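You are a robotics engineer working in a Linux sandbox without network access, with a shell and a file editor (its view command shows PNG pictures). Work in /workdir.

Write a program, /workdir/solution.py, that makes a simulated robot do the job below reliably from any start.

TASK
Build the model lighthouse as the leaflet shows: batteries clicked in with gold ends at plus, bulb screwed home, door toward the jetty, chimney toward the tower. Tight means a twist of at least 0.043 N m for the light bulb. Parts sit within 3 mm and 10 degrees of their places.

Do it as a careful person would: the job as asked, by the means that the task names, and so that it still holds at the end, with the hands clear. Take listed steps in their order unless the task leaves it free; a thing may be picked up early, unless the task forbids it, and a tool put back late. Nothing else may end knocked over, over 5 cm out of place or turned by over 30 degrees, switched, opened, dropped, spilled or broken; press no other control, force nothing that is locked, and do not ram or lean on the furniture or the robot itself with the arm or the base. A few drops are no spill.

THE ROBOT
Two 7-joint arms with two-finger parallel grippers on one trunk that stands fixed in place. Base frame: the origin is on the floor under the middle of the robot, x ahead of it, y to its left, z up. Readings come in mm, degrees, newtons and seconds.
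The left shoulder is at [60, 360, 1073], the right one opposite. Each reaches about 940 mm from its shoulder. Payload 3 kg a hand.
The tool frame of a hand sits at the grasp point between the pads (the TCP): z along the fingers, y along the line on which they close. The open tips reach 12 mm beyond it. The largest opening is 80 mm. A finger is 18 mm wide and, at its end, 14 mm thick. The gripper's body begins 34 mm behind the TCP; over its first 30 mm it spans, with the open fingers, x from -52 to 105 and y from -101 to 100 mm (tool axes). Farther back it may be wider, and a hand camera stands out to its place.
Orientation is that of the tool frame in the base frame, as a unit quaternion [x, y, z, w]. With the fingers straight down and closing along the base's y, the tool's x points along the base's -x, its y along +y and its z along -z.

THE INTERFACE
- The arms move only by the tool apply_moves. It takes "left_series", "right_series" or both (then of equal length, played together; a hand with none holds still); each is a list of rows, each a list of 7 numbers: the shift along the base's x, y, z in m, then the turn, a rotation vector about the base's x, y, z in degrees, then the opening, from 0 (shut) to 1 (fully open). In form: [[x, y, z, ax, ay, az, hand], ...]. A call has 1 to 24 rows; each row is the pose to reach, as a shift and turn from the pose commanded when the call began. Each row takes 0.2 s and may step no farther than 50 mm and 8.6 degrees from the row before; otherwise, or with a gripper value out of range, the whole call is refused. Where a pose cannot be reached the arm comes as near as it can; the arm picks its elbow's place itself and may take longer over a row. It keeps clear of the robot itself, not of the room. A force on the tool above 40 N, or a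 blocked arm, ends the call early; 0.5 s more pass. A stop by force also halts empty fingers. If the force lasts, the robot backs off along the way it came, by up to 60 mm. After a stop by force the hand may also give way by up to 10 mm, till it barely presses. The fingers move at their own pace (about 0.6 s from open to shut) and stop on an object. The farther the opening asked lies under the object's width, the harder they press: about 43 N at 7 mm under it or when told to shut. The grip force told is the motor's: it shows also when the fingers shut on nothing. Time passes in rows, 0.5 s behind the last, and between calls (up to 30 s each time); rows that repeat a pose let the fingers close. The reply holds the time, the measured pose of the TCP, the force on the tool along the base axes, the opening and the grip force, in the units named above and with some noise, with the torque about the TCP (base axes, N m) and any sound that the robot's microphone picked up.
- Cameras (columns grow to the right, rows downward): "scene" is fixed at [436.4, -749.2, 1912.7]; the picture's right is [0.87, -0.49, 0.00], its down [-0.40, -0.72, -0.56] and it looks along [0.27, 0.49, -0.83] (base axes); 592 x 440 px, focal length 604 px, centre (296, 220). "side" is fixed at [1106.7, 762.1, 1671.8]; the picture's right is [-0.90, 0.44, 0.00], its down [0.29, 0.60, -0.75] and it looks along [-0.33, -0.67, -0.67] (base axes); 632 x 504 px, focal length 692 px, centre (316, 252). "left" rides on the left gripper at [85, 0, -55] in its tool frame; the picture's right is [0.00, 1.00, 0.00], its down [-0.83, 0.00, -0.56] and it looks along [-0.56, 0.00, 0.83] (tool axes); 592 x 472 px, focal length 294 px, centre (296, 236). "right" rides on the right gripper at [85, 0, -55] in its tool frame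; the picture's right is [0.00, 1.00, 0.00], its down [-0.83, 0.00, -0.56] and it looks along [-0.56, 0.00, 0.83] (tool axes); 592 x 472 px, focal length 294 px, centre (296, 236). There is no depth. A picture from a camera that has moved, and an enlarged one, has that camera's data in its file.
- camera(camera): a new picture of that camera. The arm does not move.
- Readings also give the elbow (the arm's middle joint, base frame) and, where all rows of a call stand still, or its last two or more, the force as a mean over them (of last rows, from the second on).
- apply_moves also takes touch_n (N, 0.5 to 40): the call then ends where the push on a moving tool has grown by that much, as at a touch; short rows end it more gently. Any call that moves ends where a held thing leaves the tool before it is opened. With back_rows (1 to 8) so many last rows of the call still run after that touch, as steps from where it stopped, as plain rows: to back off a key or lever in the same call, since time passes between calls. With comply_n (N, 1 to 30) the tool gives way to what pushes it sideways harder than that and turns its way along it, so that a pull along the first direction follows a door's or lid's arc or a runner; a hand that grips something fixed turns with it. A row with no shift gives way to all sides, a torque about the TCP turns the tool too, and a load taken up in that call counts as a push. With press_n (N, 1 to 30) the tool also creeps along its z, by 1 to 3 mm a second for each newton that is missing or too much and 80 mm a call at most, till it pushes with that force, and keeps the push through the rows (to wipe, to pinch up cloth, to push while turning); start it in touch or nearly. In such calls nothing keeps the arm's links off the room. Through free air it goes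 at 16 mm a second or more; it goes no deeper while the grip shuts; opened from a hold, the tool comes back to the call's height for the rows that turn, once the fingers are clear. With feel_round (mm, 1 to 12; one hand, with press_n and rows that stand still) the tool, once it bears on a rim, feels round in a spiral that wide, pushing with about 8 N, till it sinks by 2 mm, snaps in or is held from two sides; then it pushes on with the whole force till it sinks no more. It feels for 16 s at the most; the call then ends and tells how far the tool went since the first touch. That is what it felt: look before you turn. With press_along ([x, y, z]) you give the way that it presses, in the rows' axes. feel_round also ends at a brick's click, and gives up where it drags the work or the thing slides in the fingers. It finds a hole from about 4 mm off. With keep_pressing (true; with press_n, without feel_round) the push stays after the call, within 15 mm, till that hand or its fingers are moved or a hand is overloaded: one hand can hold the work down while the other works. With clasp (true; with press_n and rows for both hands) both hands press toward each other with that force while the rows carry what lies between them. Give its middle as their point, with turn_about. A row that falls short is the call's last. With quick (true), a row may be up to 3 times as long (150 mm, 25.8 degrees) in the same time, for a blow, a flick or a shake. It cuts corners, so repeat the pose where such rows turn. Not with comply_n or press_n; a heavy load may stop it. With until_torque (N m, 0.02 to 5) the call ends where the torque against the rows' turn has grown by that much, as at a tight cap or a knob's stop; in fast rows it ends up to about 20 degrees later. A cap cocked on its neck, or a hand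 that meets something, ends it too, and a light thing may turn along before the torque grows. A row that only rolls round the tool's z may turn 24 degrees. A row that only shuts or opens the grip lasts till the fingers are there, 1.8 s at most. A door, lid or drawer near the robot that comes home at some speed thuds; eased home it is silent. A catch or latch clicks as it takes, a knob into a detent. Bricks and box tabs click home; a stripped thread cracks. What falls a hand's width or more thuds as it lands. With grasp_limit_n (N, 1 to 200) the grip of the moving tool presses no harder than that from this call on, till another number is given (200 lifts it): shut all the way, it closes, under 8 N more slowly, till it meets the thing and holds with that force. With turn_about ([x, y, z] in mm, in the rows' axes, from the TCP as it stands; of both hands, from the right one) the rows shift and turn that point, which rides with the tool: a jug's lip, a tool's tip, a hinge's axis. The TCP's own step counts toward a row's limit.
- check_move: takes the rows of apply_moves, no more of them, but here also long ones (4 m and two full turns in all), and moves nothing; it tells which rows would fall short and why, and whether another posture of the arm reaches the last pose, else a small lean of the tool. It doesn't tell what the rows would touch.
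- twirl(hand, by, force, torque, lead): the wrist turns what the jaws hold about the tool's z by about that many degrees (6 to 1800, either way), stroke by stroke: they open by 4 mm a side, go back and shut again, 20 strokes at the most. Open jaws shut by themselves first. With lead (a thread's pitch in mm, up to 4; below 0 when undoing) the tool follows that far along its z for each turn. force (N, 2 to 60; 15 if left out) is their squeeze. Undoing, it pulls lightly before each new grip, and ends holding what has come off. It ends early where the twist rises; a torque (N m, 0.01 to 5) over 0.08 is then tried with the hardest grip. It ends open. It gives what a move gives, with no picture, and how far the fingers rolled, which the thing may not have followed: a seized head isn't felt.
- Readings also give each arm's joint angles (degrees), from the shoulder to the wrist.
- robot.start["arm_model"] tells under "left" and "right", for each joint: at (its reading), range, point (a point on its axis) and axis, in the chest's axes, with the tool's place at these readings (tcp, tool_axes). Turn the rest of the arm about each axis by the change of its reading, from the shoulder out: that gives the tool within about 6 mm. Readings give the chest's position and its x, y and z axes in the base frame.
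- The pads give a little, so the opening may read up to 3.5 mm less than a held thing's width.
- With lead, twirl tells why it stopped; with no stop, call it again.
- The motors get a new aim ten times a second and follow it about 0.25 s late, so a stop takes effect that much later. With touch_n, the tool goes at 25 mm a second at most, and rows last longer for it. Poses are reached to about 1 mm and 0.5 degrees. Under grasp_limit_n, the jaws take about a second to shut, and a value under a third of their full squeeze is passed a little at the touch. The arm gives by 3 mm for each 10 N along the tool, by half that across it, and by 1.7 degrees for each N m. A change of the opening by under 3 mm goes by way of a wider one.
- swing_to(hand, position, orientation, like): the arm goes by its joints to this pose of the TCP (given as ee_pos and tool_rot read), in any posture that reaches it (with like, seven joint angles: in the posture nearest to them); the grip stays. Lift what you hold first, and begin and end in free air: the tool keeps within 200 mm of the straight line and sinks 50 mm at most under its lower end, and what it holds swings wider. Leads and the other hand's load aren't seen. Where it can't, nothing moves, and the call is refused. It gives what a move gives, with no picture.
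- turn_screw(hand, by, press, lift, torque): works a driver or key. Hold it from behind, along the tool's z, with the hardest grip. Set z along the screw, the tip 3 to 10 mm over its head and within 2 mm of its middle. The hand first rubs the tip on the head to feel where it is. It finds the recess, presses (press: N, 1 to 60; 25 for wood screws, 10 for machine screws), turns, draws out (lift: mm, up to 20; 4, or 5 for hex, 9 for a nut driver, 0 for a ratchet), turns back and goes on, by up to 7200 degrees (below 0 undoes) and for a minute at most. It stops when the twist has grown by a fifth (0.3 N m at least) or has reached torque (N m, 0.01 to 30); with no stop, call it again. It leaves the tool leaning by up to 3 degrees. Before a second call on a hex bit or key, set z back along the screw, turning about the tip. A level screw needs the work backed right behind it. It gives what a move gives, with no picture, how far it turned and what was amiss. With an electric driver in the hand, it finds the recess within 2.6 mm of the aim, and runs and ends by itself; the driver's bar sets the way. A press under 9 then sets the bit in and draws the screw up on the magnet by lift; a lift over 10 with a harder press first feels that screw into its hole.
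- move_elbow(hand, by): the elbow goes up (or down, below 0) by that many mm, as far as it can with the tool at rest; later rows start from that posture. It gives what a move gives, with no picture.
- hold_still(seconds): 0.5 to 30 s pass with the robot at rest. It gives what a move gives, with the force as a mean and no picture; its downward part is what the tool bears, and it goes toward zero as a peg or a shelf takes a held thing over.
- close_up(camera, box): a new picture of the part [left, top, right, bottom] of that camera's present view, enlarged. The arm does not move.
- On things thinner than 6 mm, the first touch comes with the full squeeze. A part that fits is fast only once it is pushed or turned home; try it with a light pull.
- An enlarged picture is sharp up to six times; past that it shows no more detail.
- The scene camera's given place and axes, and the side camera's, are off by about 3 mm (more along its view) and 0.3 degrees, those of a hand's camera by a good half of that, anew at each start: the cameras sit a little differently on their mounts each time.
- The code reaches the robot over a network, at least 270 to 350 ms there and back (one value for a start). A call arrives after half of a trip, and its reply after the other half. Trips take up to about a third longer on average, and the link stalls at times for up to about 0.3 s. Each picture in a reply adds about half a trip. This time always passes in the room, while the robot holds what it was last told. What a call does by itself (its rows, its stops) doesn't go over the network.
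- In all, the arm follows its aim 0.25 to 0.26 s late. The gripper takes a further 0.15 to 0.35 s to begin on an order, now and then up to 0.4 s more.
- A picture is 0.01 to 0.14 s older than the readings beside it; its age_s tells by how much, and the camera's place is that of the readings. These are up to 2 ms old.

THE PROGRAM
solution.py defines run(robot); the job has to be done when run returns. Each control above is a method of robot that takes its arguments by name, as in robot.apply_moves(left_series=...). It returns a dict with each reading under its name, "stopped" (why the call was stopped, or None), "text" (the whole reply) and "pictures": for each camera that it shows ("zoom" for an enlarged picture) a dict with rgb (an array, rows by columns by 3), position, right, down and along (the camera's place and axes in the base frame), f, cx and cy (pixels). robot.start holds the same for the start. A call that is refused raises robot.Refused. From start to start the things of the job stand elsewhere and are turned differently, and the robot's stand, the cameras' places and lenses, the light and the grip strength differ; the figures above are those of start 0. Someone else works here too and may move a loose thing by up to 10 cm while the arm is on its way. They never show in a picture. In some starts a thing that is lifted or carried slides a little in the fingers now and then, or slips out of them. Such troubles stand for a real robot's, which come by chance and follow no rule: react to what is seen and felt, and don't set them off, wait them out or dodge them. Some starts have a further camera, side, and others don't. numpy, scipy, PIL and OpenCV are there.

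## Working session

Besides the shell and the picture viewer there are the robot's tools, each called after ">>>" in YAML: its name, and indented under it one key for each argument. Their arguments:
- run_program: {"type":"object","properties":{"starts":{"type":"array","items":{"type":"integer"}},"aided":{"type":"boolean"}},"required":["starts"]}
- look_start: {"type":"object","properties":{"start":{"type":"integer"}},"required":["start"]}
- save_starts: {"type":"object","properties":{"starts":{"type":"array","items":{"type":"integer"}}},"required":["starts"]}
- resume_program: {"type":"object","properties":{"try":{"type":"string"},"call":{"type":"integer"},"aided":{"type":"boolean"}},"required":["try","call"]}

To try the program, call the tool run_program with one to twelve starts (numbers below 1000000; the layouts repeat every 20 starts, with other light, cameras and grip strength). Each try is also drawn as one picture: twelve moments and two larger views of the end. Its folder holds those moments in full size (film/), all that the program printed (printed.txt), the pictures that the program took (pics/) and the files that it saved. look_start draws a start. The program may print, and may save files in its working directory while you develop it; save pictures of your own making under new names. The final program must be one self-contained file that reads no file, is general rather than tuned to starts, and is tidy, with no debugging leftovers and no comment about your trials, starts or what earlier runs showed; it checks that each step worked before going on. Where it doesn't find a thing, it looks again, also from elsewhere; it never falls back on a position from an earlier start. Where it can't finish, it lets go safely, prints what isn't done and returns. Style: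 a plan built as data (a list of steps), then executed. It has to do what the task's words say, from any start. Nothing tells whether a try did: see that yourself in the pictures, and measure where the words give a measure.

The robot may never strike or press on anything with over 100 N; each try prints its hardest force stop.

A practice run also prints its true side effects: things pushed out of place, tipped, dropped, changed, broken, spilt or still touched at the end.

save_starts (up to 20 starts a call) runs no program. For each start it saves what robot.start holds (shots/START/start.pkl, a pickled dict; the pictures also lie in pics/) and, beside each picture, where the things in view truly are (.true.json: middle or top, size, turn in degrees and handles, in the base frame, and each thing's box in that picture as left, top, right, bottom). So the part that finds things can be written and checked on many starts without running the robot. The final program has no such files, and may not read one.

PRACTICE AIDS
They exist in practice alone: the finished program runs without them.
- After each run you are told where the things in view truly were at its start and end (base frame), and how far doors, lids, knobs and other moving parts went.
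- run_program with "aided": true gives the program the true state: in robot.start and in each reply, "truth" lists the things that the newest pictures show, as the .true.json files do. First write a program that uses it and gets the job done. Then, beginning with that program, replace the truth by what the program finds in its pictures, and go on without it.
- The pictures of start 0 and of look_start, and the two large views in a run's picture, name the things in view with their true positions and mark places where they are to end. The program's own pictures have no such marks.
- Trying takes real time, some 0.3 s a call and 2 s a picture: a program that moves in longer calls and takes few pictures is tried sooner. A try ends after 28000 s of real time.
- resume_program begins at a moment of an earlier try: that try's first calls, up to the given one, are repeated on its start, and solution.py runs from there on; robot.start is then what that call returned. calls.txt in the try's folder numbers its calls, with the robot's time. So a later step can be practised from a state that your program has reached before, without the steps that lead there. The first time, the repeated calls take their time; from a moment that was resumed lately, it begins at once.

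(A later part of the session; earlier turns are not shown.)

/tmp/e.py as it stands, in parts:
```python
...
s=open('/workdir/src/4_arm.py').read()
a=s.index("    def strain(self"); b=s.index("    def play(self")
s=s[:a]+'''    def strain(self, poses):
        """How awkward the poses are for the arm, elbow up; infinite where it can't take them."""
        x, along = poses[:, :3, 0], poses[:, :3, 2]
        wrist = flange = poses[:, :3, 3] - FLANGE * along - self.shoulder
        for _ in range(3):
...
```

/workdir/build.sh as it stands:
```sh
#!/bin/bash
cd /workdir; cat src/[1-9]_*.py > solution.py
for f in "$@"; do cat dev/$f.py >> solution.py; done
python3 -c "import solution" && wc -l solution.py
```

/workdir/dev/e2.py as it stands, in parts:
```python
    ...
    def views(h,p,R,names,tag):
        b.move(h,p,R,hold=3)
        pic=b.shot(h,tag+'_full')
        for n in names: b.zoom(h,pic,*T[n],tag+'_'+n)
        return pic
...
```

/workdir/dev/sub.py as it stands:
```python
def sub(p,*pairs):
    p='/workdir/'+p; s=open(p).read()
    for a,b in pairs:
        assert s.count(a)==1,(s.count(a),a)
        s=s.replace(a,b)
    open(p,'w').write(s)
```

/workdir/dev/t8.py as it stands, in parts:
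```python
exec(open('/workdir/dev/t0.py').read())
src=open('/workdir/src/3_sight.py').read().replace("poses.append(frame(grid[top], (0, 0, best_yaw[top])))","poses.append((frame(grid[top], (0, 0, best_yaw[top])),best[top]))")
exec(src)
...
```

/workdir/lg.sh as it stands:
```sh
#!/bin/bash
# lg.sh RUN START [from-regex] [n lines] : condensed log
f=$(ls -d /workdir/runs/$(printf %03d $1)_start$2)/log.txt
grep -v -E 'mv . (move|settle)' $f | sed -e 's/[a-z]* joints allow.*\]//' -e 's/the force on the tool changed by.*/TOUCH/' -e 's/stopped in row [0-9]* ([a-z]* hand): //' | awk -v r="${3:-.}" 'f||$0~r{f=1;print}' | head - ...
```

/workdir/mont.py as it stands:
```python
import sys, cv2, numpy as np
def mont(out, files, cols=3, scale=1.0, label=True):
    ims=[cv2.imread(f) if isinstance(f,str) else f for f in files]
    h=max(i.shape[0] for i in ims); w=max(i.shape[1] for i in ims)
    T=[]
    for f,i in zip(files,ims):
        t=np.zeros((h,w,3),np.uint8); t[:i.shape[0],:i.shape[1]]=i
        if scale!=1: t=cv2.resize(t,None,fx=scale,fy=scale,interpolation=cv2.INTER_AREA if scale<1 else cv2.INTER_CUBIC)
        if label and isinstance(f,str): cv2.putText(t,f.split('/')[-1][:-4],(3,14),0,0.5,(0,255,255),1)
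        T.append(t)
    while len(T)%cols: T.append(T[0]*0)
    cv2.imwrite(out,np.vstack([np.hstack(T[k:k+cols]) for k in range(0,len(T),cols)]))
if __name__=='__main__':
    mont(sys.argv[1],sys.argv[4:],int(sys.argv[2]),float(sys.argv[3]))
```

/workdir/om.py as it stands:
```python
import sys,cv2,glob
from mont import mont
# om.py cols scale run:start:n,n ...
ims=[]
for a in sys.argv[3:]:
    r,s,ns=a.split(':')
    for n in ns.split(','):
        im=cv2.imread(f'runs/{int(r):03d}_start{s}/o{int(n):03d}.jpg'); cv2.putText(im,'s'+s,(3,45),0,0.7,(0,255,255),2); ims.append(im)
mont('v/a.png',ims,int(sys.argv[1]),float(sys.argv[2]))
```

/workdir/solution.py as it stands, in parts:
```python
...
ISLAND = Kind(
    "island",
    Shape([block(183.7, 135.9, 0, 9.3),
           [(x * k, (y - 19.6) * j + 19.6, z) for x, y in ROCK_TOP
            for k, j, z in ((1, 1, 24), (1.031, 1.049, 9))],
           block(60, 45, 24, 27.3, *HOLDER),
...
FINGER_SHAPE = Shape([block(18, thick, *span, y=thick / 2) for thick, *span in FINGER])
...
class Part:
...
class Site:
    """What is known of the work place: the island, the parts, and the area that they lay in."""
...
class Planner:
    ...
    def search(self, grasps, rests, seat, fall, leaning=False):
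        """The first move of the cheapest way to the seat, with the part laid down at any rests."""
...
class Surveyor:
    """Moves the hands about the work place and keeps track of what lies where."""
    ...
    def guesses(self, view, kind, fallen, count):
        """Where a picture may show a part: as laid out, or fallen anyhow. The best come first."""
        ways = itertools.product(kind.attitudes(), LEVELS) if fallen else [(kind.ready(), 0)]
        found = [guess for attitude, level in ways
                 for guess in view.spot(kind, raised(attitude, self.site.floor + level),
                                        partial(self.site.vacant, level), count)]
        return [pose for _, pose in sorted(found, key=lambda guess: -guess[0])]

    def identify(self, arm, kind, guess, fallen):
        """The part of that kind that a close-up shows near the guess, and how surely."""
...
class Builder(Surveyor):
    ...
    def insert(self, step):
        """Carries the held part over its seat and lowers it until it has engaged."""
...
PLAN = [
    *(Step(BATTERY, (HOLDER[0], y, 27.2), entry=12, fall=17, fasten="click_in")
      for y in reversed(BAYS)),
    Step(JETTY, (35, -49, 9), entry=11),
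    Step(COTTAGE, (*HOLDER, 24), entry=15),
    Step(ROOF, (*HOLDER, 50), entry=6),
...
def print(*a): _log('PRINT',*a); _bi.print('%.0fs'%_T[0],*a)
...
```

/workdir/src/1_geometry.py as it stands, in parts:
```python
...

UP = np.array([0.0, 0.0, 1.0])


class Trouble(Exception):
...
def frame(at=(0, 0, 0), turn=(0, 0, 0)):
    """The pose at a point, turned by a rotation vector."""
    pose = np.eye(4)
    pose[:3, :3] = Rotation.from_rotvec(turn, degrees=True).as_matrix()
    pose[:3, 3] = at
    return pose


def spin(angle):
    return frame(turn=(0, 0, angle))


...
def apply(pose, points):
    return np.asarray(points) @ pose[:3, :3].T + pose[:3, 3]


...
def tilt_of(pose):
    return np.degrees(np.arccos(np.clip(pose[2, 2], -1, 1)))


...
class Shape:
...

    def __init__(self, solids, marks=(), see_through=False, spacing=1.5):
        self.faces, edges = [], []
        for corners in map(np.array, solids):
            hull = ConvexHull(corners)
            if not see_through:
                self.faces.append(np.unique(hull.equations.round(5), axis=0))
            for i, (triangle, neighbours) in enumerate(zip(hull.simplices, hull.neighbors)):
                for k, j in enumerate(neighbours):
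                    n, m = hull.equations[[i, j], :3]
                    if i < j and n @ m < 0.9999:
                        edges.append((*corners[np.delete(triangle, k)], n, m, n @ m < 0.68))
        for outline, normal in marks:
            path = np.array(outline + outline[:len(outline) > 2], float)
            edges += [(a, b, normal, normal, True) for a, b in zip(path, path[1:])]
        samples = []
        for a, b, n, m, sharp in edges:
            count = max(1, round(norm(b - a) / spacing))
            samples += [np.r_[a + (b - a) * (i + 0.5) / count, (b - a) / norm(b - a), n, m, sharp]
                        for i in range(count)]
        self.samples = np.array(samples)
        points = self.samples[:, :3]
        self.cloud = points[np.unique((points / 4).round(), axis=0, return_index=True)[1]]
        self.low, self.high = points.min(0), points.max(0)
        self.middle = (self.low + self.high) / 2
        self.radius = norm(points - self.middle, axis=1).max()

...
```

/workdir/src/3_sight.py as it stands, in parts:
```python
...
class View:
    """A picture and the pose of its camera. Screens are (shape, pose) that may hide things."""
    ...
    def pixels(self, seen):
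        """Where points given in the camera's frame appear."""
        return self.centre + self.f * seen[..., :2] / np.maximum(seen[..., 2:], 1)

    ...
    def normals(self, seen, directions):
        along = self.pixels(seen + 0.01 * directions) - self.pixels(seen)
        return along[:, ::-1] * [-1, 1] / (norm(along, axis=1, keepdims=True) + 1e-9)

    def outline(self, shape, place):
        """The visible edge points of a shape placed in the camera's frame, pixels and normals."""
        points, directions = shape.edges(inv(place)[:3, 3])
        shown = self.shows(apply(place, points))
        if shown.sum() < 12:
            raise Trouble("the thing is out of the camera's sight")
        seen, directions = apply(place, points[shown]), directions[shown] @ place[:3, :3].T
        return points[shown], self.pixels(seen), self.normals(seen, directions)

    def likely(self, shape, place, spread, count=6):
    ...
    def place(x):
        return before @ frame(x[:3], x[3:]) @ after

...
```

```bash
cd /workdir; cat dev/p2.py; cat > dev/replay.py <<'E'
import sys,os,glob,pickle,re,time
sys.path.insert(0,'/workdir')
from solution import *
np.set_printoptions(precision=1,suppress=True,linewidth=200)
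def load(run,start):
    d=f'/workdir/runs/{run:03d}_start{start}'
    V=pickle.load(open(d+'/views.pkl','rb'))
    P=[p for p in sorted(glob.glob(d+'/pics/*.png'),key=lambda p:int(os.path.basename(p).split('_')[0])) if not os.path.basename(p).startswith('000')]
    assert len(P)==len(V),(len(P),len(V))
    log=open(d+'/log.txt').read().split('\n')
    cal=[l for l in log if ' CAL ' in l][0]; m=re.search(r'CAL \[(.*?)\] (\S+)',cal)
    I=frame([float(x) for x in m.group(1).split()],(0,0,float(m.group(2))))
    out=[]
    for v,p in zip(V,P):
        out.append(dict(n=v[0],side=v[1],pose=v[2],f=v[3],centre=v[4],arm=v[5],width=v[6],path=p,call=int(os.path.basename(p).split('_')[0]),zoom='zoom' in p))
    return out,I,log
def mkview(v,screens=()):
    rgb=cv2.imread(v['path'])[:,:,::-1]
    fingers=[(FINGER_SHAPE,v['arm']@spin(s)@frame((0,v['width']/2,0))) for s in (0,180)]
    return View(dict(f=v['f'],cx=v['centre'][0]+.5,cy=v['centre'][1]+.5,rgb=rgb),v['pose'],[*fingers,*screens])
def built(I,k):
    return Site([Part(ISLAND,I,True)]+[Part(s.kind,I@frame(s.seat),True) for s in PLAN[:k]])
def draw(view,kind,pose,text):
    im=np.ascontiguousarray(view.image[:,:,::-1]).astype(np.uint8)
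    with suppress(Trouble):
        for u in view.outline(kind.shape,inv(view.pose)@pose)[1]: cv2.circle(im,tuple(np.round(u*16).astype(int).tolist()),14,(255,0,255),-1,cv2.LINE_AA,4)
    cv2.putText(im,text,(3,20),0,0.7,(0,255,255),2); return im
E
cat > dev/ph.py <<'E'
from replay import *
from mont import mont
run,start,k,call0=map(int,sys.argv[1:5]); stepn=int(sys.argv[5]) if len(sys.argv)>5 else 1
V,I,log=load(run,start); kind=PLAN[k].kind
S=Surveyor.__new__(Surveyor); S.site=built(I,k); S.shunned=[]
res=[]
for v in [v for v in V if v['zoom'] and v['call']>=call0][::stepn]:
    view=mkview(v,[(p.kind.shape,p.pose) for p in S.site.parts])
    S.close_up=lambda *a,**k:view
    g=S.guesses(view,kind,True,1)
    if not g: continue
    part,q=S.identify(None,kind,g[0],True)
    print(v['call'],'q%.2f'%q,part.middle,'tilt %.0f'%tilt_of(part.pose),flush=True)
    res.append((q,draw(view,kind,part.pose,'%d %.2f'%(v['call'],q))))
res.sort(key=lambda r:-r[0]); mont('/workdir/v/a.png',[r[1] for r in res[:12]],4,0.6)
E
python3 - <<'E'
import sys; sys.path.insert(0,'dev')
from sub import sub
sub('src/3_sight.py',
('''        seen, directions = apply(place, points[shown]), directions[shown] @ place[:3, :3].T
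        return points[shown], self.pixels(seen), self.normals(seen, directions)
''','''        points, seen = points[shown], apply(place, points[shown])
        cells = (self.pixels(seen) * seen[:, 2].mean() / self.f / EDGE_SPACING).round()
        once = np.sort(np.unique(cells, axis=0, return_index=True)[1])
        directions = directions[shown][once] @ place[:3, :3].T
        return points[once], self.pixels(seen[once]), self.normals(seen[once], directions)
'''))
sub('src/1_geometry.py',
('UP = np.array([0.0, 0.0, 1.0])\n','UP = np.array([0.0, 0.0, 1.0])\nEDGE_SPACING = 1.5      # of the points along the edges of a shape\n'),
(', see_through=False, spacing=1.5):',', see_through=False):'),
('norm(b - a) / spacing','norm(b - a) / EDGE_SPACING'))
E
./build.sh; cd dev; (OMP_NUM_THREADS=1 PYTHONPATH=/workdir timeout 560 python3 ph.py 30 5 13 503 3 > /tmp/ph5.txt; sort -k2 -r /tmp/ph5.txt | head -30)
```

```text
import sys,time,pickle; sys.path[:0]=['/workdir']
exec(''.join(open('/workdir/src/'+f).read() for f in sorted(__import__('os').listdir('/workdir/src')) if f.endswith('.py')))
np.set_printoptions(precision=1,suppress=True,linewidth=170)
TRUE=dict(cottage=(COTTAGE,845,-290),roof=(ROOF,755,-292),chimney=(CHIMNEY,687,-355),jetty=(JETTY,683,-280),d1=(DRUMS[0],850,95),d2=(DRUMS[1],760,30),d3=(DRUMS[2],825,170),d4=(DRUMS[3],760,108),d5=(DRUMS[4],747,175),gallery=(GALLERY,850,8),lantern=(LANTERN,840,-390),dome=(DOME,765,-392),bat1=(BATTERY,690,40),bat2=(BATTERY,690,130),bulb=(BULB,695,-415),island=(ISLAND,740,-120))
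ORDER=['bat1','bat2','jetty','cottage','roof','chimney','d1','d2','d3','d4','d5','gallery','bulb','lantern','dome']
from functools import cache
@cache
def get_arms(s):
    class R: pass
    R.start=pickle.load(open(f'/workdir/shots/{s}/start.pkl','rb'))
    return [Arm(R,h) for h in('right','left')]
def setup(s=0,upto=0):
    parts={n:Part(k,frame((x,y,748.),(0,0,-90))@k.ready()) for n,(k,x,y) in TRUE.items()}
    isl=parts.pop('island'); isl.built_in=True; I=isl.pose
    site=Site([isl,*parts.values()]); site.mark_area()
    for n,step in list(zip(ORDER,PLAN))[:upto]: parts[n].pose=I@frame(step.seat); parts[n].built_in=True
    return get_arms(s),parts,I,site
def desc(g):
    if g is None: return 'None'
    a,b=g.arm.stance(g.tool(g.pick)),g.arm.stance(g.tool(g.place))
    return f"{g.arm.side[0]} w{g.grip.width:.0f}/{g.grip.low:.0f} c{g.cost:.1f} y{a[3]:.0f}>{b[3]:.0f} t{a[5]:.0f}>{b[5]:.0f} ro{a[4]:.0f}>{b[4]:.0f} r{g.rise:.0f} " + ('seat' if g.rest is None else f"to {g.rest[:2,3]} tilt {tilt_of(g.place):.0f}>{tilt_of(g.rest):.0f}")
if __name__=='__main__':
  arms,parts,I,site=setup(int(sys.argv[1]) if len(sys.argv)>1 else 0)
  for n,step in zip(ORDER,PLAN):
    seat=I@frame(step.seat)
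    for k in range(4):
        t=time.process_time(); g=Planner(site,arms,parts[n]).next_move(seat,step.fall); t1=time.process_time()
        g.arm.pose=g.tool(g.pick,20); g.arm.width=g.grip.width
        R=np.array(route(site,g.arm,g.tool(g.place,25 if g.rest is not None else step.entry+22),g))
        print(f'{n:8s}','%.1fs'%(t1-t),desc(g),'| route %.1fs n%d z mean %.0f max %.0f'%(time.process_time()-t1,len(R),(R@g.hold)[:,2,3].mean()-748,(R@g.hold)[:,2,3].max()-748))
        if g.rest is None: break
        parts[n].pose=g.rest
    parts[n].pose=seat; parts[n].built_in=True
1762 solution.pyTraceback (most recent call last):
  File "/workdir/dev/ph.py", line 1, in <module>
    from replay import *
  File "/workdir/dev/replay.py", line 3, in <module>
    from solution import *
  File "/workdir/solution.py", line 13, in <module>
    import cv2
ModuleNotFoundError: No module named 'cv2'
```

```bash
cd /workdir/dev; echo $PYTHONPATH; (OMP_NUM_THREADS=1 timeout 560 python3 ph.py 30 5 13 503 3 > /tmp/ph5.txt; sort -k2 -r /tmp/ph5.txt | head -30)
```

```text
597 q0.80 [ 691.5 -149.4  793.8] tilt 79
712 q0.77 [ 838.3 -388.9  764.6] tilt 0
736 q0.76 [ 838.6 -388.9  764.6] tilt 0
609 q0.76 [ 838.6 -388.8  764.6] tilt 0
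761 q0.76 [ 838.6 -388.7  764.6] tilt 0
705 q0.75 [ 782.2 -104.6  790.9] tilt 95
648 q0.67 [ 745.  -107.   794.4] tilt 91
542 q0.61 [747.   25.2 770.6] tilt 90
658 q0.60 [ 692.9 -173.3  792.1] tilt 101
593 q0.57 [767.2 217.9 770.6] tilt 87
790 q0.57 [ 728.6 -100.2  779.5] tilt 87
616 q0.55 [784.4 388.  768.2] tilt 93
697 q0.55 [701.9 -69.9 793.8] tilt 84
640 q0.55 [701.8 -69.7 793.9] tilt 84
673 q0.54 [702.4 -67.8 795.4] tilt 87
571 q0.54 [702.1 -66.2 792.3] tilt 89
743 q0.51 [784.3 386.9 770.2] tilt 94
508 q0.51 [779.9 132.9 773.6] tilt 73
694 q0.50 [723.3 217.9 770.7] tilt 87
770 q0.50 [722.1 218.  770.7] tilt 86
718 q0.50 [627.4 205.9 770.9] tilt 85
634 q0.49 [ 867.3 -498.4  768.6] tilt 100
667 q0.48 [ 867.4 -498.7  768.6] tilt 100
681 q0.47 [ 744.8 -107.2  790.5] tilt 91
565 q0.39 [ 868.  -499.3  767.2] tilt 23
722 q0.37 [715.  218.1 770.6] tilt 86
729 q0.37 [ 780.7 -108.7  788.8] tilt 1
629 q0.36 [706.4 -89.5 794.2] tilt 87
777 q0.36 [693.6  -8.1 770.6] tilt 83
560 q0.35 [709.6 -86.2 794. ] tilt 103
```

View /workdir/v/a.png

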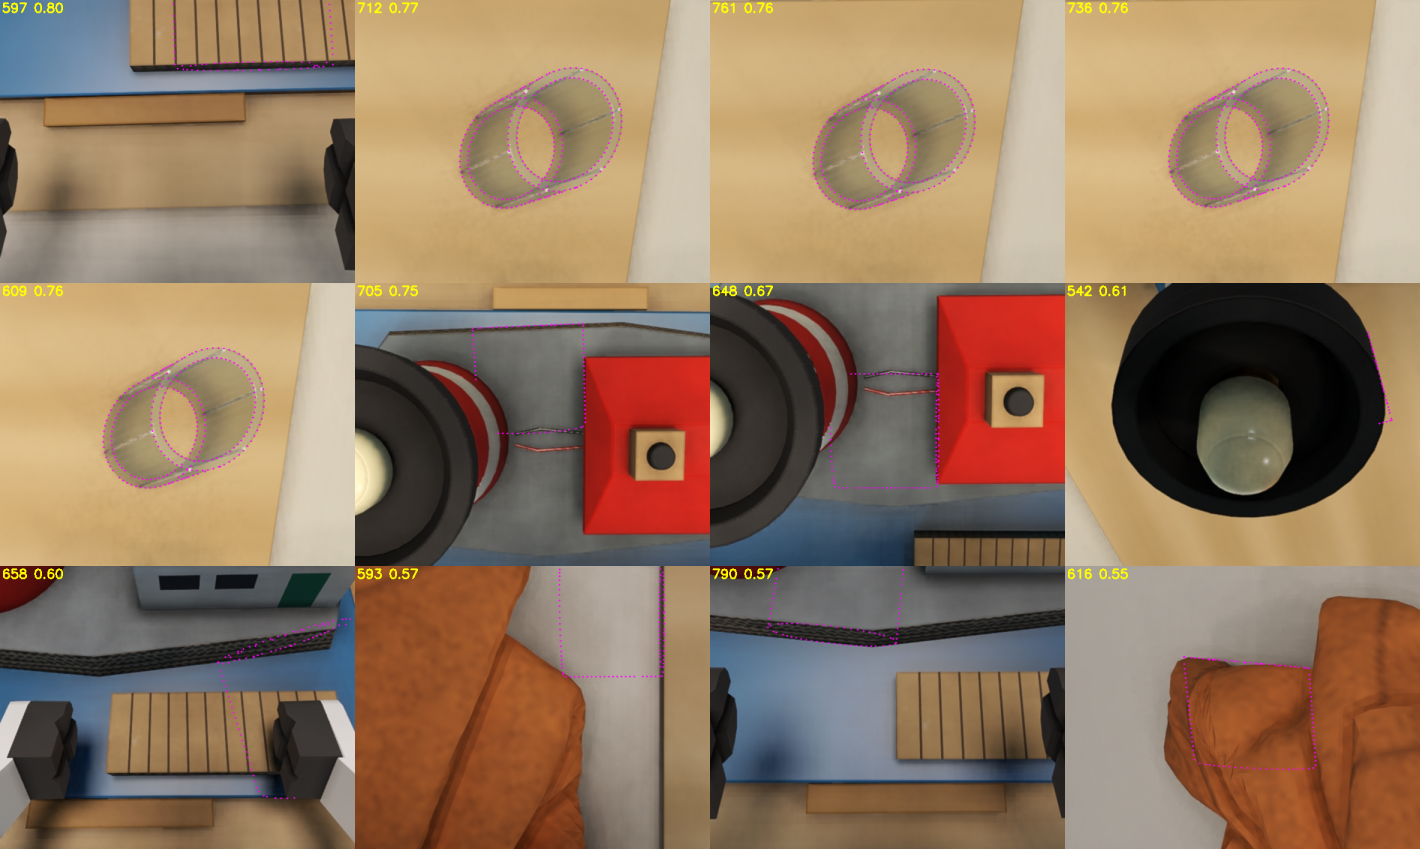

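```bash
cd /workdir; grep -E "TRI|KNOCK|PRINT|PLAN dome|DROPPED|TRUE lantern dome" runs/030_start4/log.txt | cut -c1-170; grep -E "TRI|KNOCK" runs/030_start0/log.txt | cut -c1-170; ./lg.sh 30 4 'dome, attempt 1' 400 | grep -v identify | head -70
```

```text
11/4   TRUE lantern dome [765.0, -392.0, 766.0] -90.0 0
997/376 PLAN dome right 43.6 cost 2.7 rise 0.0 [ 766.1 -391.6  767.    50.     0.     8. ] [759.5 -68.  945.6 150.1  -0.    8. ] seat
1040/388 DROPPED dome [760.  -67.9 954.7]
1040/388 PRINT dome, attempt 1: dropped on purpose
1049/393   TRUE lantern dome [592.0, -76.0, 754.0] -146.0 134
1116/411 PLAN dome right 43.6 cost 26.8 rise 0.0 [600.7 -71.  763.9   6.6   0.4 -15. ] [ 699.4 -311.1  769.1   90.1    0.    30. ] relay
1187/424   TRUE lantern dome [698.0, -316.0, 788.0] -11.0 91
1187/424 PRINT dome, attempt 2: it doesn't sit in the fingers as it was taken
1218/431   TRUE lantern dome [591.0, -76.0, 754.0] -169.0 134
1291/450 PLAN dome right 43.6 cost 26.8 rise 0.0 [598.5 -70.3 763.8  27.4   0.4 -16.2] [ 699.4 -311.1  769.1   90.1    0.    30. ] relay
1362/463   TRUE lantern dome [699.0, -317.0, 788.0] 170.0 89
1362/463 PRINT dome, attempt 3: it doesn't sit in the fingers as it was taken
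1392/470   TRUE lantern dome [590.0, -76.0, 754.0] -167.0 134
1395/471 PLAN dome right 43.6 cost 26.7 rise 0.0 [592.7 -74.3 758.3  29.8  -0.1 -14.9] [ 699.4 -311.1  769.1   90.1    0.    30. ] relay
1444/483   TRUE lantern dome [699.0, -317.0, 789.0] 171.0 89
1451/487   TRUE lantern dome [699.0, -318.0, 770.0] -177.0 90
1451/487 PLAN dome right 43.6 cost 12.3 rise 0.0 [ 699.6 -312.6  770.7   92.6   -0.   -18.3] [760.2 -68.4 938.9 130.1  -0.   72. ] seat
1509/501   TRUE lantern dome [760.0, -69.0, 973.0] 130.0 0
1520/507   TRUE lantern dome [760.0, -68.0, 945.0] 130.0 0
1520/507 KNOCK 2
1553/519   TRUE lantern dome [762.0, -68.0, 945.0] 130.0 0
1594/554   TRI 201 island 4 q0.63 [ 742.2 -120.1  747.5] d [-0.4  1.8  0.1] [ 0.1 -0.1  0.1]
1594/554   TRI 202 jetty 4 q0.99 [ 693.8 -155.5  756.2] d [-0.1  2.4 -0.1] [ 0.5 -0.1  0.1]
1594/554 PRINT Stopped: the thing is out of the camera's sight
1608/557 PRINT The lighthouse is built.
1190/466 KNOCK 1
1261/511   TRI 104 island 4 q0.67 [ 740.4 -120.3  747.7] d [-0.2  0.3 -0.2] [-0.2 -0.1 -0.3]
1261/511   TRI 105 jetty 4 q0.93 [ 691.8 -154.6  757.1] d [-0.8  0.7  0.2] [ 0.7  0.1 -0.2]
1261/511   TRI 106 cottage 4 q0.69 [ 761.  -161.8  772.6] d [-0.7  0.8  0.6] [ 0.7 -0.6 -0.2]
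1261/511   TRI 107 roof 4 q0.75 [ 760.4 -160.7  798.4] d [-1.8  0.3  0.5] [-1.  -0.1  0. ]
1261/511   TRI 108 chimney 4 q0.84 [ 761.  -142.9  828.2] d [-1.6  0.9  0.3] [0.3 0.2 0.4]
1261/511   TRI 109 dome 4 q0.76 [760.9 -68.4 925.9] d [-0.1  0.7 -0.7] [1.1 0.1 0. ]
1040/388 PRINT dome, attempt 1: dropped on purpose
1042/389     mv r holds<free_hands<build<run [760.2 -68.1 974.5 149.9  -0.1   7.8] F [0.1, -0.4, 0.3] w 0.0 J [5, 45, 28, 72, -28, 65, -113]
1045/390     mv r set_opening<free_hands<build [760.2 -68.1 974.5 149.9  -0.1   7.8] F [-0.1, 0.4, -0.2] w 6.3 J [5, 45, 28, 72, -28, 65, -113]
1047/391     mv r lift<free_hands [ 760.8  -68.5 1003.8  149.9   -0.1    7.8] F [-0.8, 0.3, -0.2] w 6.3 J [5, 43, 28, 70, -28, 68, -114]
1049/393   TRUE lantern dome [592.0, -76.0, 754.0] -146.0 134
1049/393   LOC 92 find_again dome q0.27 c0.16 [759.7 -68.4 930.1] d [-0.5  0.   1.2] [-0. -0. -0.] 0.5s
1049/393   LOC 93 find_again dome q0.49 c0.16 [767.  -70.1 922.4] d [ 7.4 -2.3 -6.6] [ 2.1  1.7 -0. ] 0.4s
1110/407     mv r untwist<park<travel<viewpoints [ 450.4 -450.1 1053.2   90.2   -0.2    0.1] F [0.9, 0.2, 0.1] w 6.3 J [-6, -25, -7, 147, -3, 58, -100]
1116/411 PLAN dome right 43.6 cost 26.8 rise 0.0 [600.7 -71.  763.9   6.6   0.4 -15. ] [ 699.4 -311.1  769.1   90.1    0.    30. ] relay
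1161/416   LOC 120 grip dome q0.56 c0.36 [599.8 -73.2 773.1] d [-10.   -3.1  -0. ] [ 0.  -0.  -0.2] 0.5s
1161/416   LOC 121 grip dome q0.80 c1.00 [605.2 -74.3 767.6] d [-4.6 -4.6 -5.5] [-0.4 -0.   0.8] 0.5s
1168/419     mv r grip<_c [596.5 -76.4 759.2   7.5  -0.1 -15.1] F [0.2, 0.2, -0.8] w 51.7 J [33, 38, -6, 121, -14, 7, 35]
1168/420   LOC 122 grip dome q0.72 c0.70 [603.7 -74.5 767.6] d [-1.6  0.3 -0. ] [ 0.  -0.  -1.9] 0.4s
1171/421     mv r set_opening<grip<_c [596.5 -76.4 759.2   7.5  -0.1 -15.1] F [-0.2, -0.1, 0.3] w 42.7 J [33, 38, -6, 121, -14, 7, 35]
1187/424   TRUE lantern dome [698.0, -316.0, 788.0] -11.0 91
1187/424   LOC 123 check_hold dome q0.37 c0.37 [ 699.2 -297.5  786.6] d [-0.5  0.  -1.8] [ 0.   0.2 -0.1] 0.5s
1187/424   LOC 124 check_hold dome q0.32 c0.55 [ 699.2 -313.1  802.4] d [-4.3 -0.   1.4] [0.  0.5 0. ] 0.4s
1187/424   LOC 125 check_hold dome q0.40 c0.77 [ 699.1 -307.1  801.2] d [-1.8  0.   0.9] [-0.   1.7  0. ] 0.4s
1187/424   LOC 126 check_hold dome q0.42 c0.93 [ 699.2 -302.9  801.1] d [-1.3 -0.   2.8] [ 0.   5.1 -0.1] 0.5s
1187/424   LOC 127 check_hold dome q0.42 c0.65 [ 699.2 -301.4  796.5] d [-0.6 -0.  -1.1] [ 0.  -1.7 -0.1] 0.4s
1187/424   LOC 128 check_hold dome q0.42 c0.70 [ 699.2 -297.5  797.1] d [ 1.  -0.   2.5] [-0.  -0.2  0. ] 0.5s
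1187/424   LOC 129 check_hold dome q0.38 c0.37 [ 699.2 -296.5  790.7] d [ 0.8  0.  -0.3] [-0.   1.9  0. ] 0.4s
1187/424   LOC 130 check_hold dome q0.38 c0.37 [ 699.2 -297.7  789.7] d [-0.6  0.   1.4] [ 0.   0.3 -0. ] 0.4s
1187/424   LOC 131 check_hold dome q0.44 c0.53 [ 699.3 -297.8  785. ] d [-0.4 -0.  -0.8] [-0. -2.  0.] 0.4s
1187/424   LOC 132 check_hold dome q0.36 c0.42 [ 699.3 -297.4  780.9] d [ 1.2 -0.  -1.7] [-0.  -1.  -0.1] 0.4s
1187/424   LOC 133 check_hold dome q0.38 c0.28 [ 699.2 -305.7  777.4] d [-4.2  0.  -1.8] [-0.   2.7 -0. ] 0.4s
1187/424   LOC 134 check_hold dome q0.37 c0.31 [ 699.2 -306.7  773. ] d [-3.1  0.  -4.8] [0.  0.6 0. ] 0.3s
1187/424   LOC 135 check_hold dome q0.37 c0.34 [ 699.3 -304.6  774.7] d [ 2.2 -0.  -2. ] [-0.   1.1 -0. ] 0.3s
1187/424   LOC 136 check_hold dome q0.39 c0.30 [ 699.2 -310.5  777. ] d [-0.5  0.   0.5] [ 0.  1. -0.] 0.3s
1187/424 PRINT dome, attempt 2: it doesn't sit in the fingers as it was taken
1195/425     mv r holds<free_hands<build<run [ 699.2 -309.3  788.6   89.9   -0.2   29.7] F [0.8, -1.6, 0.6] w 42.7 J [8, 44, 3, 98, -41, 52, -50]
1214/428     mv r set_down<free_hands [596.3 -75.1 762.8   7.4  -0.3 -15.1] F [0.2, 0.5, -0.3] w 42.7 J [34, 38, -7, 121, -13, 7, 35]
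1216/429     mv r set_opening<let_go<set_down [596.3 -75.1 762.8   7.4  -0.3 -15.1] F [-0.1, 0.6, -0.6] w 50.9 J [34, 38, -7, 121, -13, 7, 35]
1218/430     mv r lift<let_go [596.  -75.5 807.    7.4  -0.3 -15.1] F [0.0, -0.1, 0.8] w 50.9 J [34, 32, -6, 123, -13, 12, 34]
1218/431   TRUE lantern dome [591.0, -76.0, 754.0] -169.0 134
1218/431   LOC 137 set_down dome q0.79 c0.85 [602.1 -69.9 767.6] d [-1.4 -0.5 -0. ] [-0. -0. 23.] 0.4s
1221/432     mv r lift<free_hands [596.  -75.1 838.4   7.4  -0.3 -15.1] F [0.1, 0.1, -0.1] w 50.9 J [32, 27, -4, 124, -15, 15, 34]
1291/450 PLAN dome right 43.6 cost 26.8 rise 0.0 [598.5 -70.3 763.8  27.4   0.4 -16.2] [ 699.4 -311.1  769.1   90.1    0.    30. ] relay
1334/455   LOC 171 grip dome q0.62 c0.30 [598.5 -73.2 773.2] d [-7.6 -7.8 -0. ] [-0.   0.   4.4] 0.5s
1334/455   LOC 172 grip dome q0.79 c1.00 [602.4 -70.1 767.5] d [-3.9 -4.8 -5.4] [-1.1  0.9  3.2] 0.5s
1342/458     mv r grip<_c [594.4 -75.1 759.3  30.5  -0.1 -14.7] F [0.1, -1.0, 0.3] w 51.7 J [17, 39, 8, 121, -26, 6, 17]
1342/459   LOC 173 grip dome q0.67 c1.00 [601.6 -70.7 767.5] d [-0.8 -0.6 -0. ] [-0.  0.  0.] 0.6s
1342/459   LOC 174 grip dome q0.90 c1.00 [602.5 -70.2 766.9] d [-0.  -0.1 -0.6] [-0.3  0.1 -0.2] 0.5s
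1346/460     mv r set_opening<grip<_c [594.4 -75.1 759.4  30.5  -0.1 -14.7] F [0.0, 0.0, 0.4] w 43.4 J [17, 39, 8, 121, -26, 6, 17]
1362/463   TRUE lantern dome [699.0, -317.0, 788.0] 170.0 89
1362/463   LOC 175 check_hold dome q0.39 c0.70 [ 699.5 -298.4  788.7] d [-0.3  0.  -0.3] [-0.  -0.  -0.3] 0.5s
1362/463   LOC 176 check_hold dome q0.35 c0.60 [ 699.4 -313.8  799.5] d [-4.1  0.  -2.8] [ 0.  -0.6 -0. ] 0.4s
1362/463   LOC 177 check_hold dome q0.38 c0.77 [ 699.4 -307.1  801.7] d [-0.6 -0.   0. ] [ 0.  -0.6 -0. ] 0.4s
1362/463   LOC 178 check_hold dome q0.43 c0.93 [ 699.4 -302.9  799.4] d [-1.   0.   0.3] [ 0.   5.7 -0. ] 0.4s
1362/463   LOC 179 check_hold dome q0.44 c0.93 [ 699.4 -303.1  799.9] d [-0.1  0.   0.2] [-0. -8.  0.] 0.4s
1362/463   LOC 180 check_hold dome q0.38 c1.00 [ 699.4 -300.2  797.6] d [-1.4  0.   3.2] [0.  3.1 0. ] 0.4s
1362/463   LOC 181 check_hold dome q0.38 c0.65 [ 699.5 -299.1  793.3] d [-0.9 -0.1  1.1] [ 0.   0.  -0.1] 0.4s
1362/463   LOC 182 check_hold dome q0.38 c0.65 [ 699.5 -298.5  788.7] d [-0.4  0.  -0.2] [-0.  -0.  -0.2] 0.3s
1362/463   LOC 183 check_hold dome q0.41 c0.76 [ 699.4 -298.8  786.1] d [-0.1 -0.   0.1] [ 0.  -0.8  0.1] 0.3s
1362/463   LOC 184 check_hold dome q0.38 c0.70 [ 699.5 -301.   782.4] d [-0.7 -0.  -0.3] [-0.   0.5 -0.1] 0.4s
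1362/463   LOC 185 check_hold dome q0.43 c0.73 [ 699.4 -306.8  781.5] d [-5.1  0.   0.3] [-0.  -3.2 -0. ] 0.4s
1362/463   LOC 186 check_hold dome q0.32 c0.31 [ 699.4 -307.7  774.9] d [-2.6  0.  -3.7] [ 0. -0.  0.] 0.3s
1362/463   LOC 187 check_hold dome q0.34 c0.34 [ 699.4 -309.6  776.9] d [-1.1  0.  -0.7] [0. 1. 0.] 0.3s
1362/463   LOC 188 check_hold dome q0.37 c0.33 [ 699.4 -312.   777.5] d [0.4 0.  0. ] [-0.   2.8  0. ] 0.4s
1362/463 PRINT dome, attempt 3: it doesn't sit in the fingers as it was taken
1369/464     mv r holds<free_hands<build<run [ 699.3 -310.5  789.8   89.7   -0.    30.1] F [-0.8, 0.6, -0.3] w 42.9 J [1, 44, 11, 97, -47, 56, -47]
1388/467     mv r set_down<free_hands [593.9 -75.6 764.2  30.5  -0.1 -14.7] F [0.1, 0.2, -0.4] w 42.9 J [17, 38, 8, 121, -25, 7, 17]
1389/468     mv r set_opening<let_go<set_down [593.9 -75.6 764.3  30.5  -0.1 -14.7] F [0.8, 0.1, -0.3] w 51.2 J [17, 38, 8, 121, -25, 7, 17]
1392/469     mv r lift<let_go [593.1 -76.4 809.6  30.5  -0.1 -14.7] F [-0.7, 0.3, 0.2] w 51.2 J [12, 32, 13, 124, -25, 11, 16]
1392/470   TRUE lantern dome [590.0, -76.0, 754.0] -167.0 134
1392/470   LOC 189 set_down dome q0.78 c1.00 [600.7 -69.7 767.5] d [-1.8  0.6 -0. ] [ 0.  -0.  -0.8] 0.5s
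1395/471     mv r lift<free_hands [593.5 -75.8 839.9  30.5  -0.1 -14.7] F [0.5, 0.3, -0.5] w 51.2 J [10, 28, 16, 125, -23, 14, 14]
1395/471 PLAN dome right 43.6 cost 26.7 rise 0.0 [592.7 -74.3 758.3  29.8  -0.1 -14.9] [ 699.4 -311.1  769.1   90.1    0.    30. ] relay
1414/473   LOC 190 grip dome q0.77 c1.00 [601.3 -69.5 767.5] d [0.6 0.2 0. ] [-0.   0.  -0.1] 0.4s
1424/478     mv r grip<_c [593.4 -73.7 758.9  29.9  -0.1 -14.5] F [-0.9, 0.3, -0.1] w 51.2 J [17, 39, 8, 121, -27, 7, 19]
```

```bash
cd /workdir; ./lg.sh 30 5 'battery, attempt 1' 300 | grep -v "identify [^b]" | head -60; python3 om.py 4 0.6 30:4:123,126,121,137
```

```text
251/100 PRINT battery, attempt 1: the right arm stopped: the held thing left the tool; the commanded pose is now the measured one
253/101     mv r holds<free_hands<build<run [670.2 -97.4 806.4  32.2  -0.   -7.5] F [-0.7, -0.8, -0.2] w 0.2 J [13, 40, 11, 106, -11, 28, -2]
255/102     mv r set_opening<free_hands<build [670.2 -97.4 806.4  32.2  -0.   -7.5] F [-0.6, -0.6, 0.2] w 7.9 J [13, 40, 11, 106, -11, 28, -2]
257/103     mv r lift<free_hands [670.4 -97.9 836.8  32.2  -0.   -7.5] F [0.0, 0.6, 0.3] w 7.9 J [12, 36, 12, 107, -10, 31, -3]
260/105   TRUE battery [548.0, 124.0, 747.0] -146.0 120
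260/105   LOC 33 find_again battery q0.39 c0.16 [ 772.  -161.7  777.7] d [ 0.   0.  -0.1] [-0.2 -0.  -0.1] 0.5s
260/105   LOC 34 find_again battery q0.56 c0.16 [ 775.  -162.2  777.7] d [ 3.1 -0.6 -0.1] [ 0.8 -0.1  0.2] 0.4s
266/114   LOC 42 identify bulb q0.93 c0.80 [ 695.1 -414.4  750.6] d [ 0.2 -0.4  0. ] [-0.  0. -0.] 0.4s
266/119   LOC 48 identify battery q0.89 c1.00 [689.  162.7 748. ] d [0.1 0.7 0. ] [-0.  0.  2.] 0.3s
266/119   LOC 49 identify battery q0.85 c0.70 [689.  163.2 748. ] d [0.1 1.2 0. ] [-0.   0.   2.1] 0.3s
266/119   LOC 50 identify battery q0.89 c1.00 [688.9 163.2 747.5] d [ 0.  -1.1 -0. ] [ 0. -0.  2.] 0.3s
266/120   LOC 51 identify battery q0.66 c0.49 [552.4 117.  748. ] d [-4.5  5.   0. ] [ -0.    0.  -11.3] 0.3s
266/120   LOC 52 identify battery q0.51 c0.49 [554.7 113.4 752. ] d [-2.   1.6  4. ] [-1.3  1.5 -9.2] 0.3s
266/120   LOC 53 identify battery q0.67 c0.22 [552.  116.7 748. ] d [-4.8  4.6  0. ] [ -0.    0.  -11.2] 0.3s
266/120   LOC 54 identify battery q0.51 c0.22 [555.1 113.7 751.9] d [-1.6  1.8  3.9] [-1.3  1.5 -9.2] 0.3s
266/120   LOC 55 identify battery q0.68 c0.49 [552.2 117.4 747.5] d [-5.   1.2  0. ] [ 0.  -0.  -1.2] 0.3s
266/120   LOC 56 identify battery q0.54 c0.49 [553.8 115.5 749.8] d [-3.4 -0.7  2.3] [ 0.4 -0.6 -1.9] 0.3s
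266/120   LOC 57 identify battery q0.65 c0.49 [552.  117.4 747.4] d [-0.2 -0.  -0.1] [-0.  -0.1 -0. ] 0.4s
266/120   LOC 58 identify battery q0.64 c1.00 [551.7 117.8 749. ] d [ 0.1 -1.4 -2.8] [-3.3  5.7 -2.1] 0.4s
266/120   LOC 59 identify battery q0.71 c1.00 [551.3 117.8 749.2] d [ 0.7 -1.1 -2.6] [ 3.3 -3.6  1. ] 0.4s
266/120   LOC 60 identify battery q0.53 c0.19 [550.7 114.7 749.6] d [-0.4 -2.2 -2. ] [ 6.  -5.7  8.2] 0.4s
266/120   LOC 61 identify battery q0.65 c0.49 [553.6 114.7 749.2] d [ 0.7 -1.1 -2.5] [ 3.9 -5.7  3.9] 0.4s
266/120   LOC 62 identify battery q0.71 c0.49 [554.4 115.3 748.9] d [ 0.6 -0.7 -3. ] [-1.1  1.1 -7.5] 0.4s
266/120   LOC 63 identify battery q0.58 c0.28 [554.8 117.  749.5] d [ 1.4 -0.9 -2.2] [ -2.4   7.1 -10. ] 0.5s
323/122     mv r untwist<park<travel<viewpoints [ 450.3 -450.5 1053.1   90.2    0.     0. ] F [-0.4, 0.0, 0.5] w 7.9 J [-6, -25, -7, 147, -4, 58, -100]
328/127   LOC 66 identify battery q0.78 c1.00 [552.3 125.  748. ] d [-5.9 -4.2  0. ] [ 0.  -0.  -1.5] 0.4s
328/127   LOC 67 identify battery q0.77 c0.28 [552.7 125.3 748. ] d [-5.5 -3.9  0. ] [ 0.  -0.  -1.4] 0.3s
328/127   LOC 68 identify battery q0.79 c1.00 [552.  124.9 747.5] d [-6.4 -4.4  0. ] [ 0.  -0.  -1.5] 0.4s
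328/128   LOC 69 identify battery q0.74 c1.00 [694.8 165.6 771.5] d [ 0.7  0.1 -0. ] [-0.   0.   2.5] 0.4s
328/128   LOC 70 identify battery q0.69 c0.28 [694.8 166.  771.5] d [ 0.7  0.5 -0. ] [-0.   0.   2.5] 0.3s
328/128   LOC 71 identify battery q0.75 c0.28 [694.5 165.6 769.9] d [ 0.4  0.2 -1.6] [-0.6  0.   2.5] 0.3s
328/128   LOC 72 identify battery q0.74 c1.00 [694.8 165.6 771.5] d [ 0.7  0.1 -0. ] [-0.   0.   2.5] 0.3s
328/128   LOC 73 identify battery q0.74 c1.00 [691.6 162.5 756.5] d [-0.5 -1.   0. ] [ 0. -0.  1.] 0.4s
328/129   LOC 74 identify battery q0.79 c1.00 [552.  124.9 747.5] d [-6.3 -4.4  0. ] [ 0.  -0.  -1.5] 0.4s
328/129   LOC 75 identify battery q0.76 c0.28 [552.4 125.2 747.5] d [-5.9 -4.1  0. ] [ 0.  -0.  -1.5] 0.4s
328/129   LOC 76 identify battery q0.79 c1.00 [552.  124.9 747.5] d [-6.4 -4.4  0. ] [ 0.  -0.  -1.5] 0.4s
355/134   LOC 77 identify battery q0.70 c1.00 [691.7 155.8 756.5] d [ 0.1 -0.  -0. ] [-0.  -0.   1.5] 0.5s
355/134   LOC 78 identify battery q0.83 c1.00 [691.2 155.  755.2] d [-0.4 -0.5 -1.4] [-3.   0.   2.8] 0.4s
355/134   LOC 79 identify battery q0.69 c0.28 [691.6 156.3 756.5] d [0.1 0.5 0. ] [-0.   0.   1.3] 0.4s
355/134   LOC 80 identify battery q0.84 c0.28 [691.4 155.4 755.6] d [-0.2  0.1 -1. ] [-4.5  0.2  3.6] 0.4s
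355/134   LOC 81 identify battery q0.69 c1.00 [691.8 155.6 756.5] d [0.2 1.7 0. ] [ 0.  -0.   1.8] 0.4s
355/134   LOC 82 identify battery q0.81 c1.00 [691.5 153.9 756.3] d [-0.1  0.5 -0.2] [-3.3 -0.2  2.9] 0.4s
355/134   LOC 83 identify battery q0.63 c1.00 [696.2 144.2 771.5] d [0.6 4.4 0. ] [-0.   0.   2.1] 0.5s
355/134   LOC 84 identify battery q0.68 c1.00 [696.3 140.4 772.1] d [0.8 1.2 0.6] [-5.8  0.3  3.8] 0.5s
355/134 PRINT battery, attempt 2: no hand can take it from where it lies to its seat
385/135     mv r lift<free_hands [ 714.9 -109.7 1029.6  179.9    0.1   20. ] F [-0.3, 0.3, 0.2] w 7.9 J [11, 21, 12, 103, -18, 40, -146]
389/137   LOC 85 find_again battery q0.36 c0.16 [ 771.9 -161.8  777.6] d [-0.1 -0.1 -0.1] [ 0.1  0.  -0.4] 0.5s
389/137   LOC 86 find_again battery q0.56 c0.16 [ 774.8 -162.3  777.5] d [ 2.8 -0.7 -0.3] [ 0.9 -0.1  0.3] 0.5s
395/147   LOC 96 identify bulb q0.90 c0.80 [ 695.3 -414.4  750.6] d [ 0.6  0.4 -0. ] [ 0.  0. -0.] 0.4s
395/152   LOC 102 identify battery q0.65 c0.49 [552.6 117.1 748. ] d [-2.2  1.9  0. ] [ 0.  -0.  -1.1] 0.5s
395/152   LOC 103 identify battery q0.60 c0.49 [553.7 115.7 749.7] d [-1.1  0.5  1.7] [ 0.1 -0.2 -1.3] 0.4s
395/152   LOC 104 identify battery q0.65 c0.22 [552.2 116.8 748. ] d [-2.5  1.7  0. ] [-0.   0.  -1.1] 0.4s
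395/152   LOC 105 identify battery q0.58 c0.22 [553.  115.3 749.6] d [-1.7  0.2  1.6] [-0.2  0.3 -0.7] 0.4s
395/152   LOC 106 identify battery q0.64 c0.49 [552.3 117.5 747.5] d [-0.7  2.2  0. ] [-0.   0.  -1.1] 0.4s
395/152   LOC 107 identify battery q0.66 c0.49 [552.9 116.4 748.8] d [0.  1.1 1.2] [-0.3  0.4 -0.6] 0.5s
395/152   LOC 108 identify battery q0.62 c0.49 [551.6 116.9 747.6] d [-1.  -0.2 -0.3] [-0.3  0.3  0.4] 0.4s
395/152   LOC 109 identify battery q0.62 c1.00 [553.4 118.2 749.6] d [ 0.9 -1.  -2.7] [-1.   3.  -6.2] 0.4s
395/152   LOC 110 identify battery q0.66 c1.00 [551.7 117.4 749.6] d [ 0.7 -1.1 -2.7] [ 3.1 -3.5  1.5] 0.4s
395/152   LOC 111 identify battery q0.49 c0.22 [551.1 114.3 750.1] d [-0.4 -2.3 -2. ] [ 6.  -5.6  8.2] 0.4s
395/152   LOC 112 identify battery q0.67 c0.49 [554.1 114.4 749.6] d [ 0.7 -1.1 -2.6] [ 3.9 -5.6  4.2] 0.5s
```

View /workdir/v/a.png

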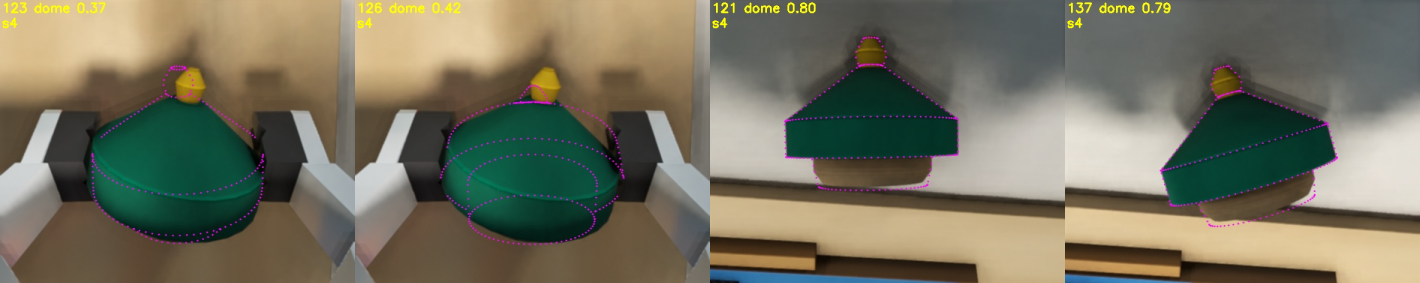

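```bash
cd /workdir; ./lg.sh 30 5 'battery, attempt 2' 300 | grep -v "identify" | head -30; ls runs/030_start5/pics | sed -n '/^1[12]/p' | grep -v zoom | grep png | head; python3 - <<'E'
import cv2,glob
from mont import mont
import os
ps=[p for p in sorted(glob.glob('runs/030_start5/pics/1[0-9][0-9]_[lr]*.png'))][:4]; print(ps)
ims=[cv2.imread('runs/030_start5/pics/000_scene.png'),cv2.imread('runs/030_start5/pics/000_side.png')]+[cv2.imread(p) for p in ps]
mont('v/a.png',ims,3,0.9)
E
```

```text
355/134 PRINT battery, attempt 2: no hand can take it from where it lies to its seat
385/135     mv r lift<free_hands [ 714.9 -109.7 1029.6  179.9    0.1   20. ] F [-0.3, 0.3, 0.2] w 7.9 J [11, 21, 12, 103, -18, 40, -146]
389/137   LOC 85 find_again battery q0.36 c0.16 [ 771.9 -161.8  777.6] d [-0.1 -0.1 -0.1] [ 0.1  0.  -0.4] 0.5s
389/137   LOC 86 find_again battery q0.56 c0.16 [ 774.8 -162.3  777.5] d [ 2.8 -0.7 -0.3] [ 0.9 -0.1  0.3] 0.5s
510/172 PLAN battery right 14.2 cost 3.0 rise 13.6 [552.2 124.9 761.   34.6   0.   -0. ] [ 772.  -161.7  788.3   90.1    0.    -0. ] seat
537/177   LOC 163 grip battery q0.54 c1.00 [545.2 122.8 747.5] d [-7.  -2.1 -0. ] [ 0.  -0.   0.4] 0.5s
537/177   LOC 164 grip battery q0.86 c1.00 [548.2 124.1 739.1] d [-4.  -0.8 -8.4] [ 0.4 -0.9 -0.5] 0.4s
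544/180     mv r grip<_c [547.7 124.1 752.3  33.8  -0.1  -1.1] F [0.1, 0.0, -0.5] w 28.1 J [32, 52, 15, 92, -19, 38, 22]
544/181   LOC 165 grip battery q0.99 c0.53 [548.7 124.3 739.1] d [ 0.5  0.1 -0. ] [-0.   0.   0.5] 0.5s
548/182     mv r set_opening<grip<_c [547.8 124.1 752.4  33.8  -0.1  -1.1] F [-0.2, 0.5, -0.3] w 12.9 J [32, 52, 15, 92, -19, 38, 22]
565/186   TRUE battery [772.0, -161.0, 817.0] -90.0 119
565/186   LOC 166 check_hold battery q0.94 c1.00 [ 772.1 -161.   809.3] d [0.2 0.1 0.2] [-0.   0.5 -0.3] 0.3s
574/191     mv r insert<_insert [ 771.9 -161.9  801.9   90.     0.1   -0.6] F [-1.1, 0.2, 0.9] w 12.9 J [-2, 57, 24, 75, -25, 53, -63]
576/192     mv r set_opening<let_go<click_in [ 771.9 -162.2  801.8   90.     0.1   -0.6] F [0.8, 0.8, 1.1] w 21.1 J [-2, 57, 24, 75, -25, 53, -63]
578/193     mv r lift<let_go [ 771.7 -161.9  846.5   90.     0.1   -0.6] F [-0.3, 0.3, 0.7] w 21.1 J [-3, 53, 25, 77, -23, 56, -63]
578/194   TRUE battery [772.0, -162.0, 788.0] -90.0 120
578/194   LOC 167 click_in battery q0.97 c0.70 [ 771.7 -161.5  780. ] d [-0.3  0.2  2.2] [0.5 0.  0.1] 0.2s
591/201     mv r click_in<try_step [ 772.2 -162.4  801.2   90.    -0.3   -0. ] F [0.0, -0.2, 1.1] w 0.2 J [-1, 57, 23, 76, -25, 52, -62] heard: snap TOUCH
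593/202     mv r lift<click_in [ 771.8 -162.3  845.4   90.    -0.3   -0. ] F [-0.6, -0.1, 0.4] w 0.2 J [-2, 52, 24, 77, -24, 55, -63]
593/203   TRUE battery [772.0, -162.0, 782.0] -90.0 134
593/203   LOC 168 try_step battery q0.96 c0.70 [ 771.7 -161.8  774.9] d [-0.3 -0.1  0.1] [ 0.2  0.  -0. ] 0.5s
593/203 PLAN battery right 14.2 cost 14.6 rise 14.7 [689.2 161.4 763.4  89.5  -0.  -15. ] [ 748.  -163.3  790.2   90.1    0.   -15. ] seat
600/205   LOC 169 grip battery q0.86 c1.00 [689.9 162.2 748. ] d [ 0.7 -0.8  0. ] [-0.  -0.   0.5] 0.4s
608/209     mv r grip<_c [690.  160.7 763.7  90.    0.  -15.3] F [0.1, 0.1, -0.9] w 28.1 J [24, 77, 28, 47, -18, 51, -50]
608/210   LOC 170 grip battery q0.89 c0.40 [689.8 162.7 748. ] d [-0.1  0.6  0. ] [-0. -0.  0.] 0.5s
612/211     mv r set_opening<grip<_c [690.  160.7 763.7  90.    0.  -15.3] F [-0.2, -1.2, 0.1] w 12.6 J [24, 77, 28, 47, -18, 51, -50]
630/214   TRUE battery [748.0, -163.0, 815.0] -90.0 3
630/214   TRUE battery [772.0, -162.0, 782.0] -90.0 133
630/214   LOC 171 check_hold battery q0.91 c0.70 [ 748.4 -162.6  807.3] d [-0.5  0.1 -1.6] [-0.   1.8 -0.4] 0.5s
636/217     mv r insert<_insert [ 747.8 -163.1  806.7   90.7    0.1  -17.1] F [0.2, 0.4, -0.5] w 12.6 J [-17, 56, 37, 88, -19, 42, -71]
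['runs/030_start5/pics/136_right.png', 'runs/030_start5/pics/156_left.png', 'runs/030_start5/pics/166_right.png', 'runs/030_start5/pics/174_right.png']
```

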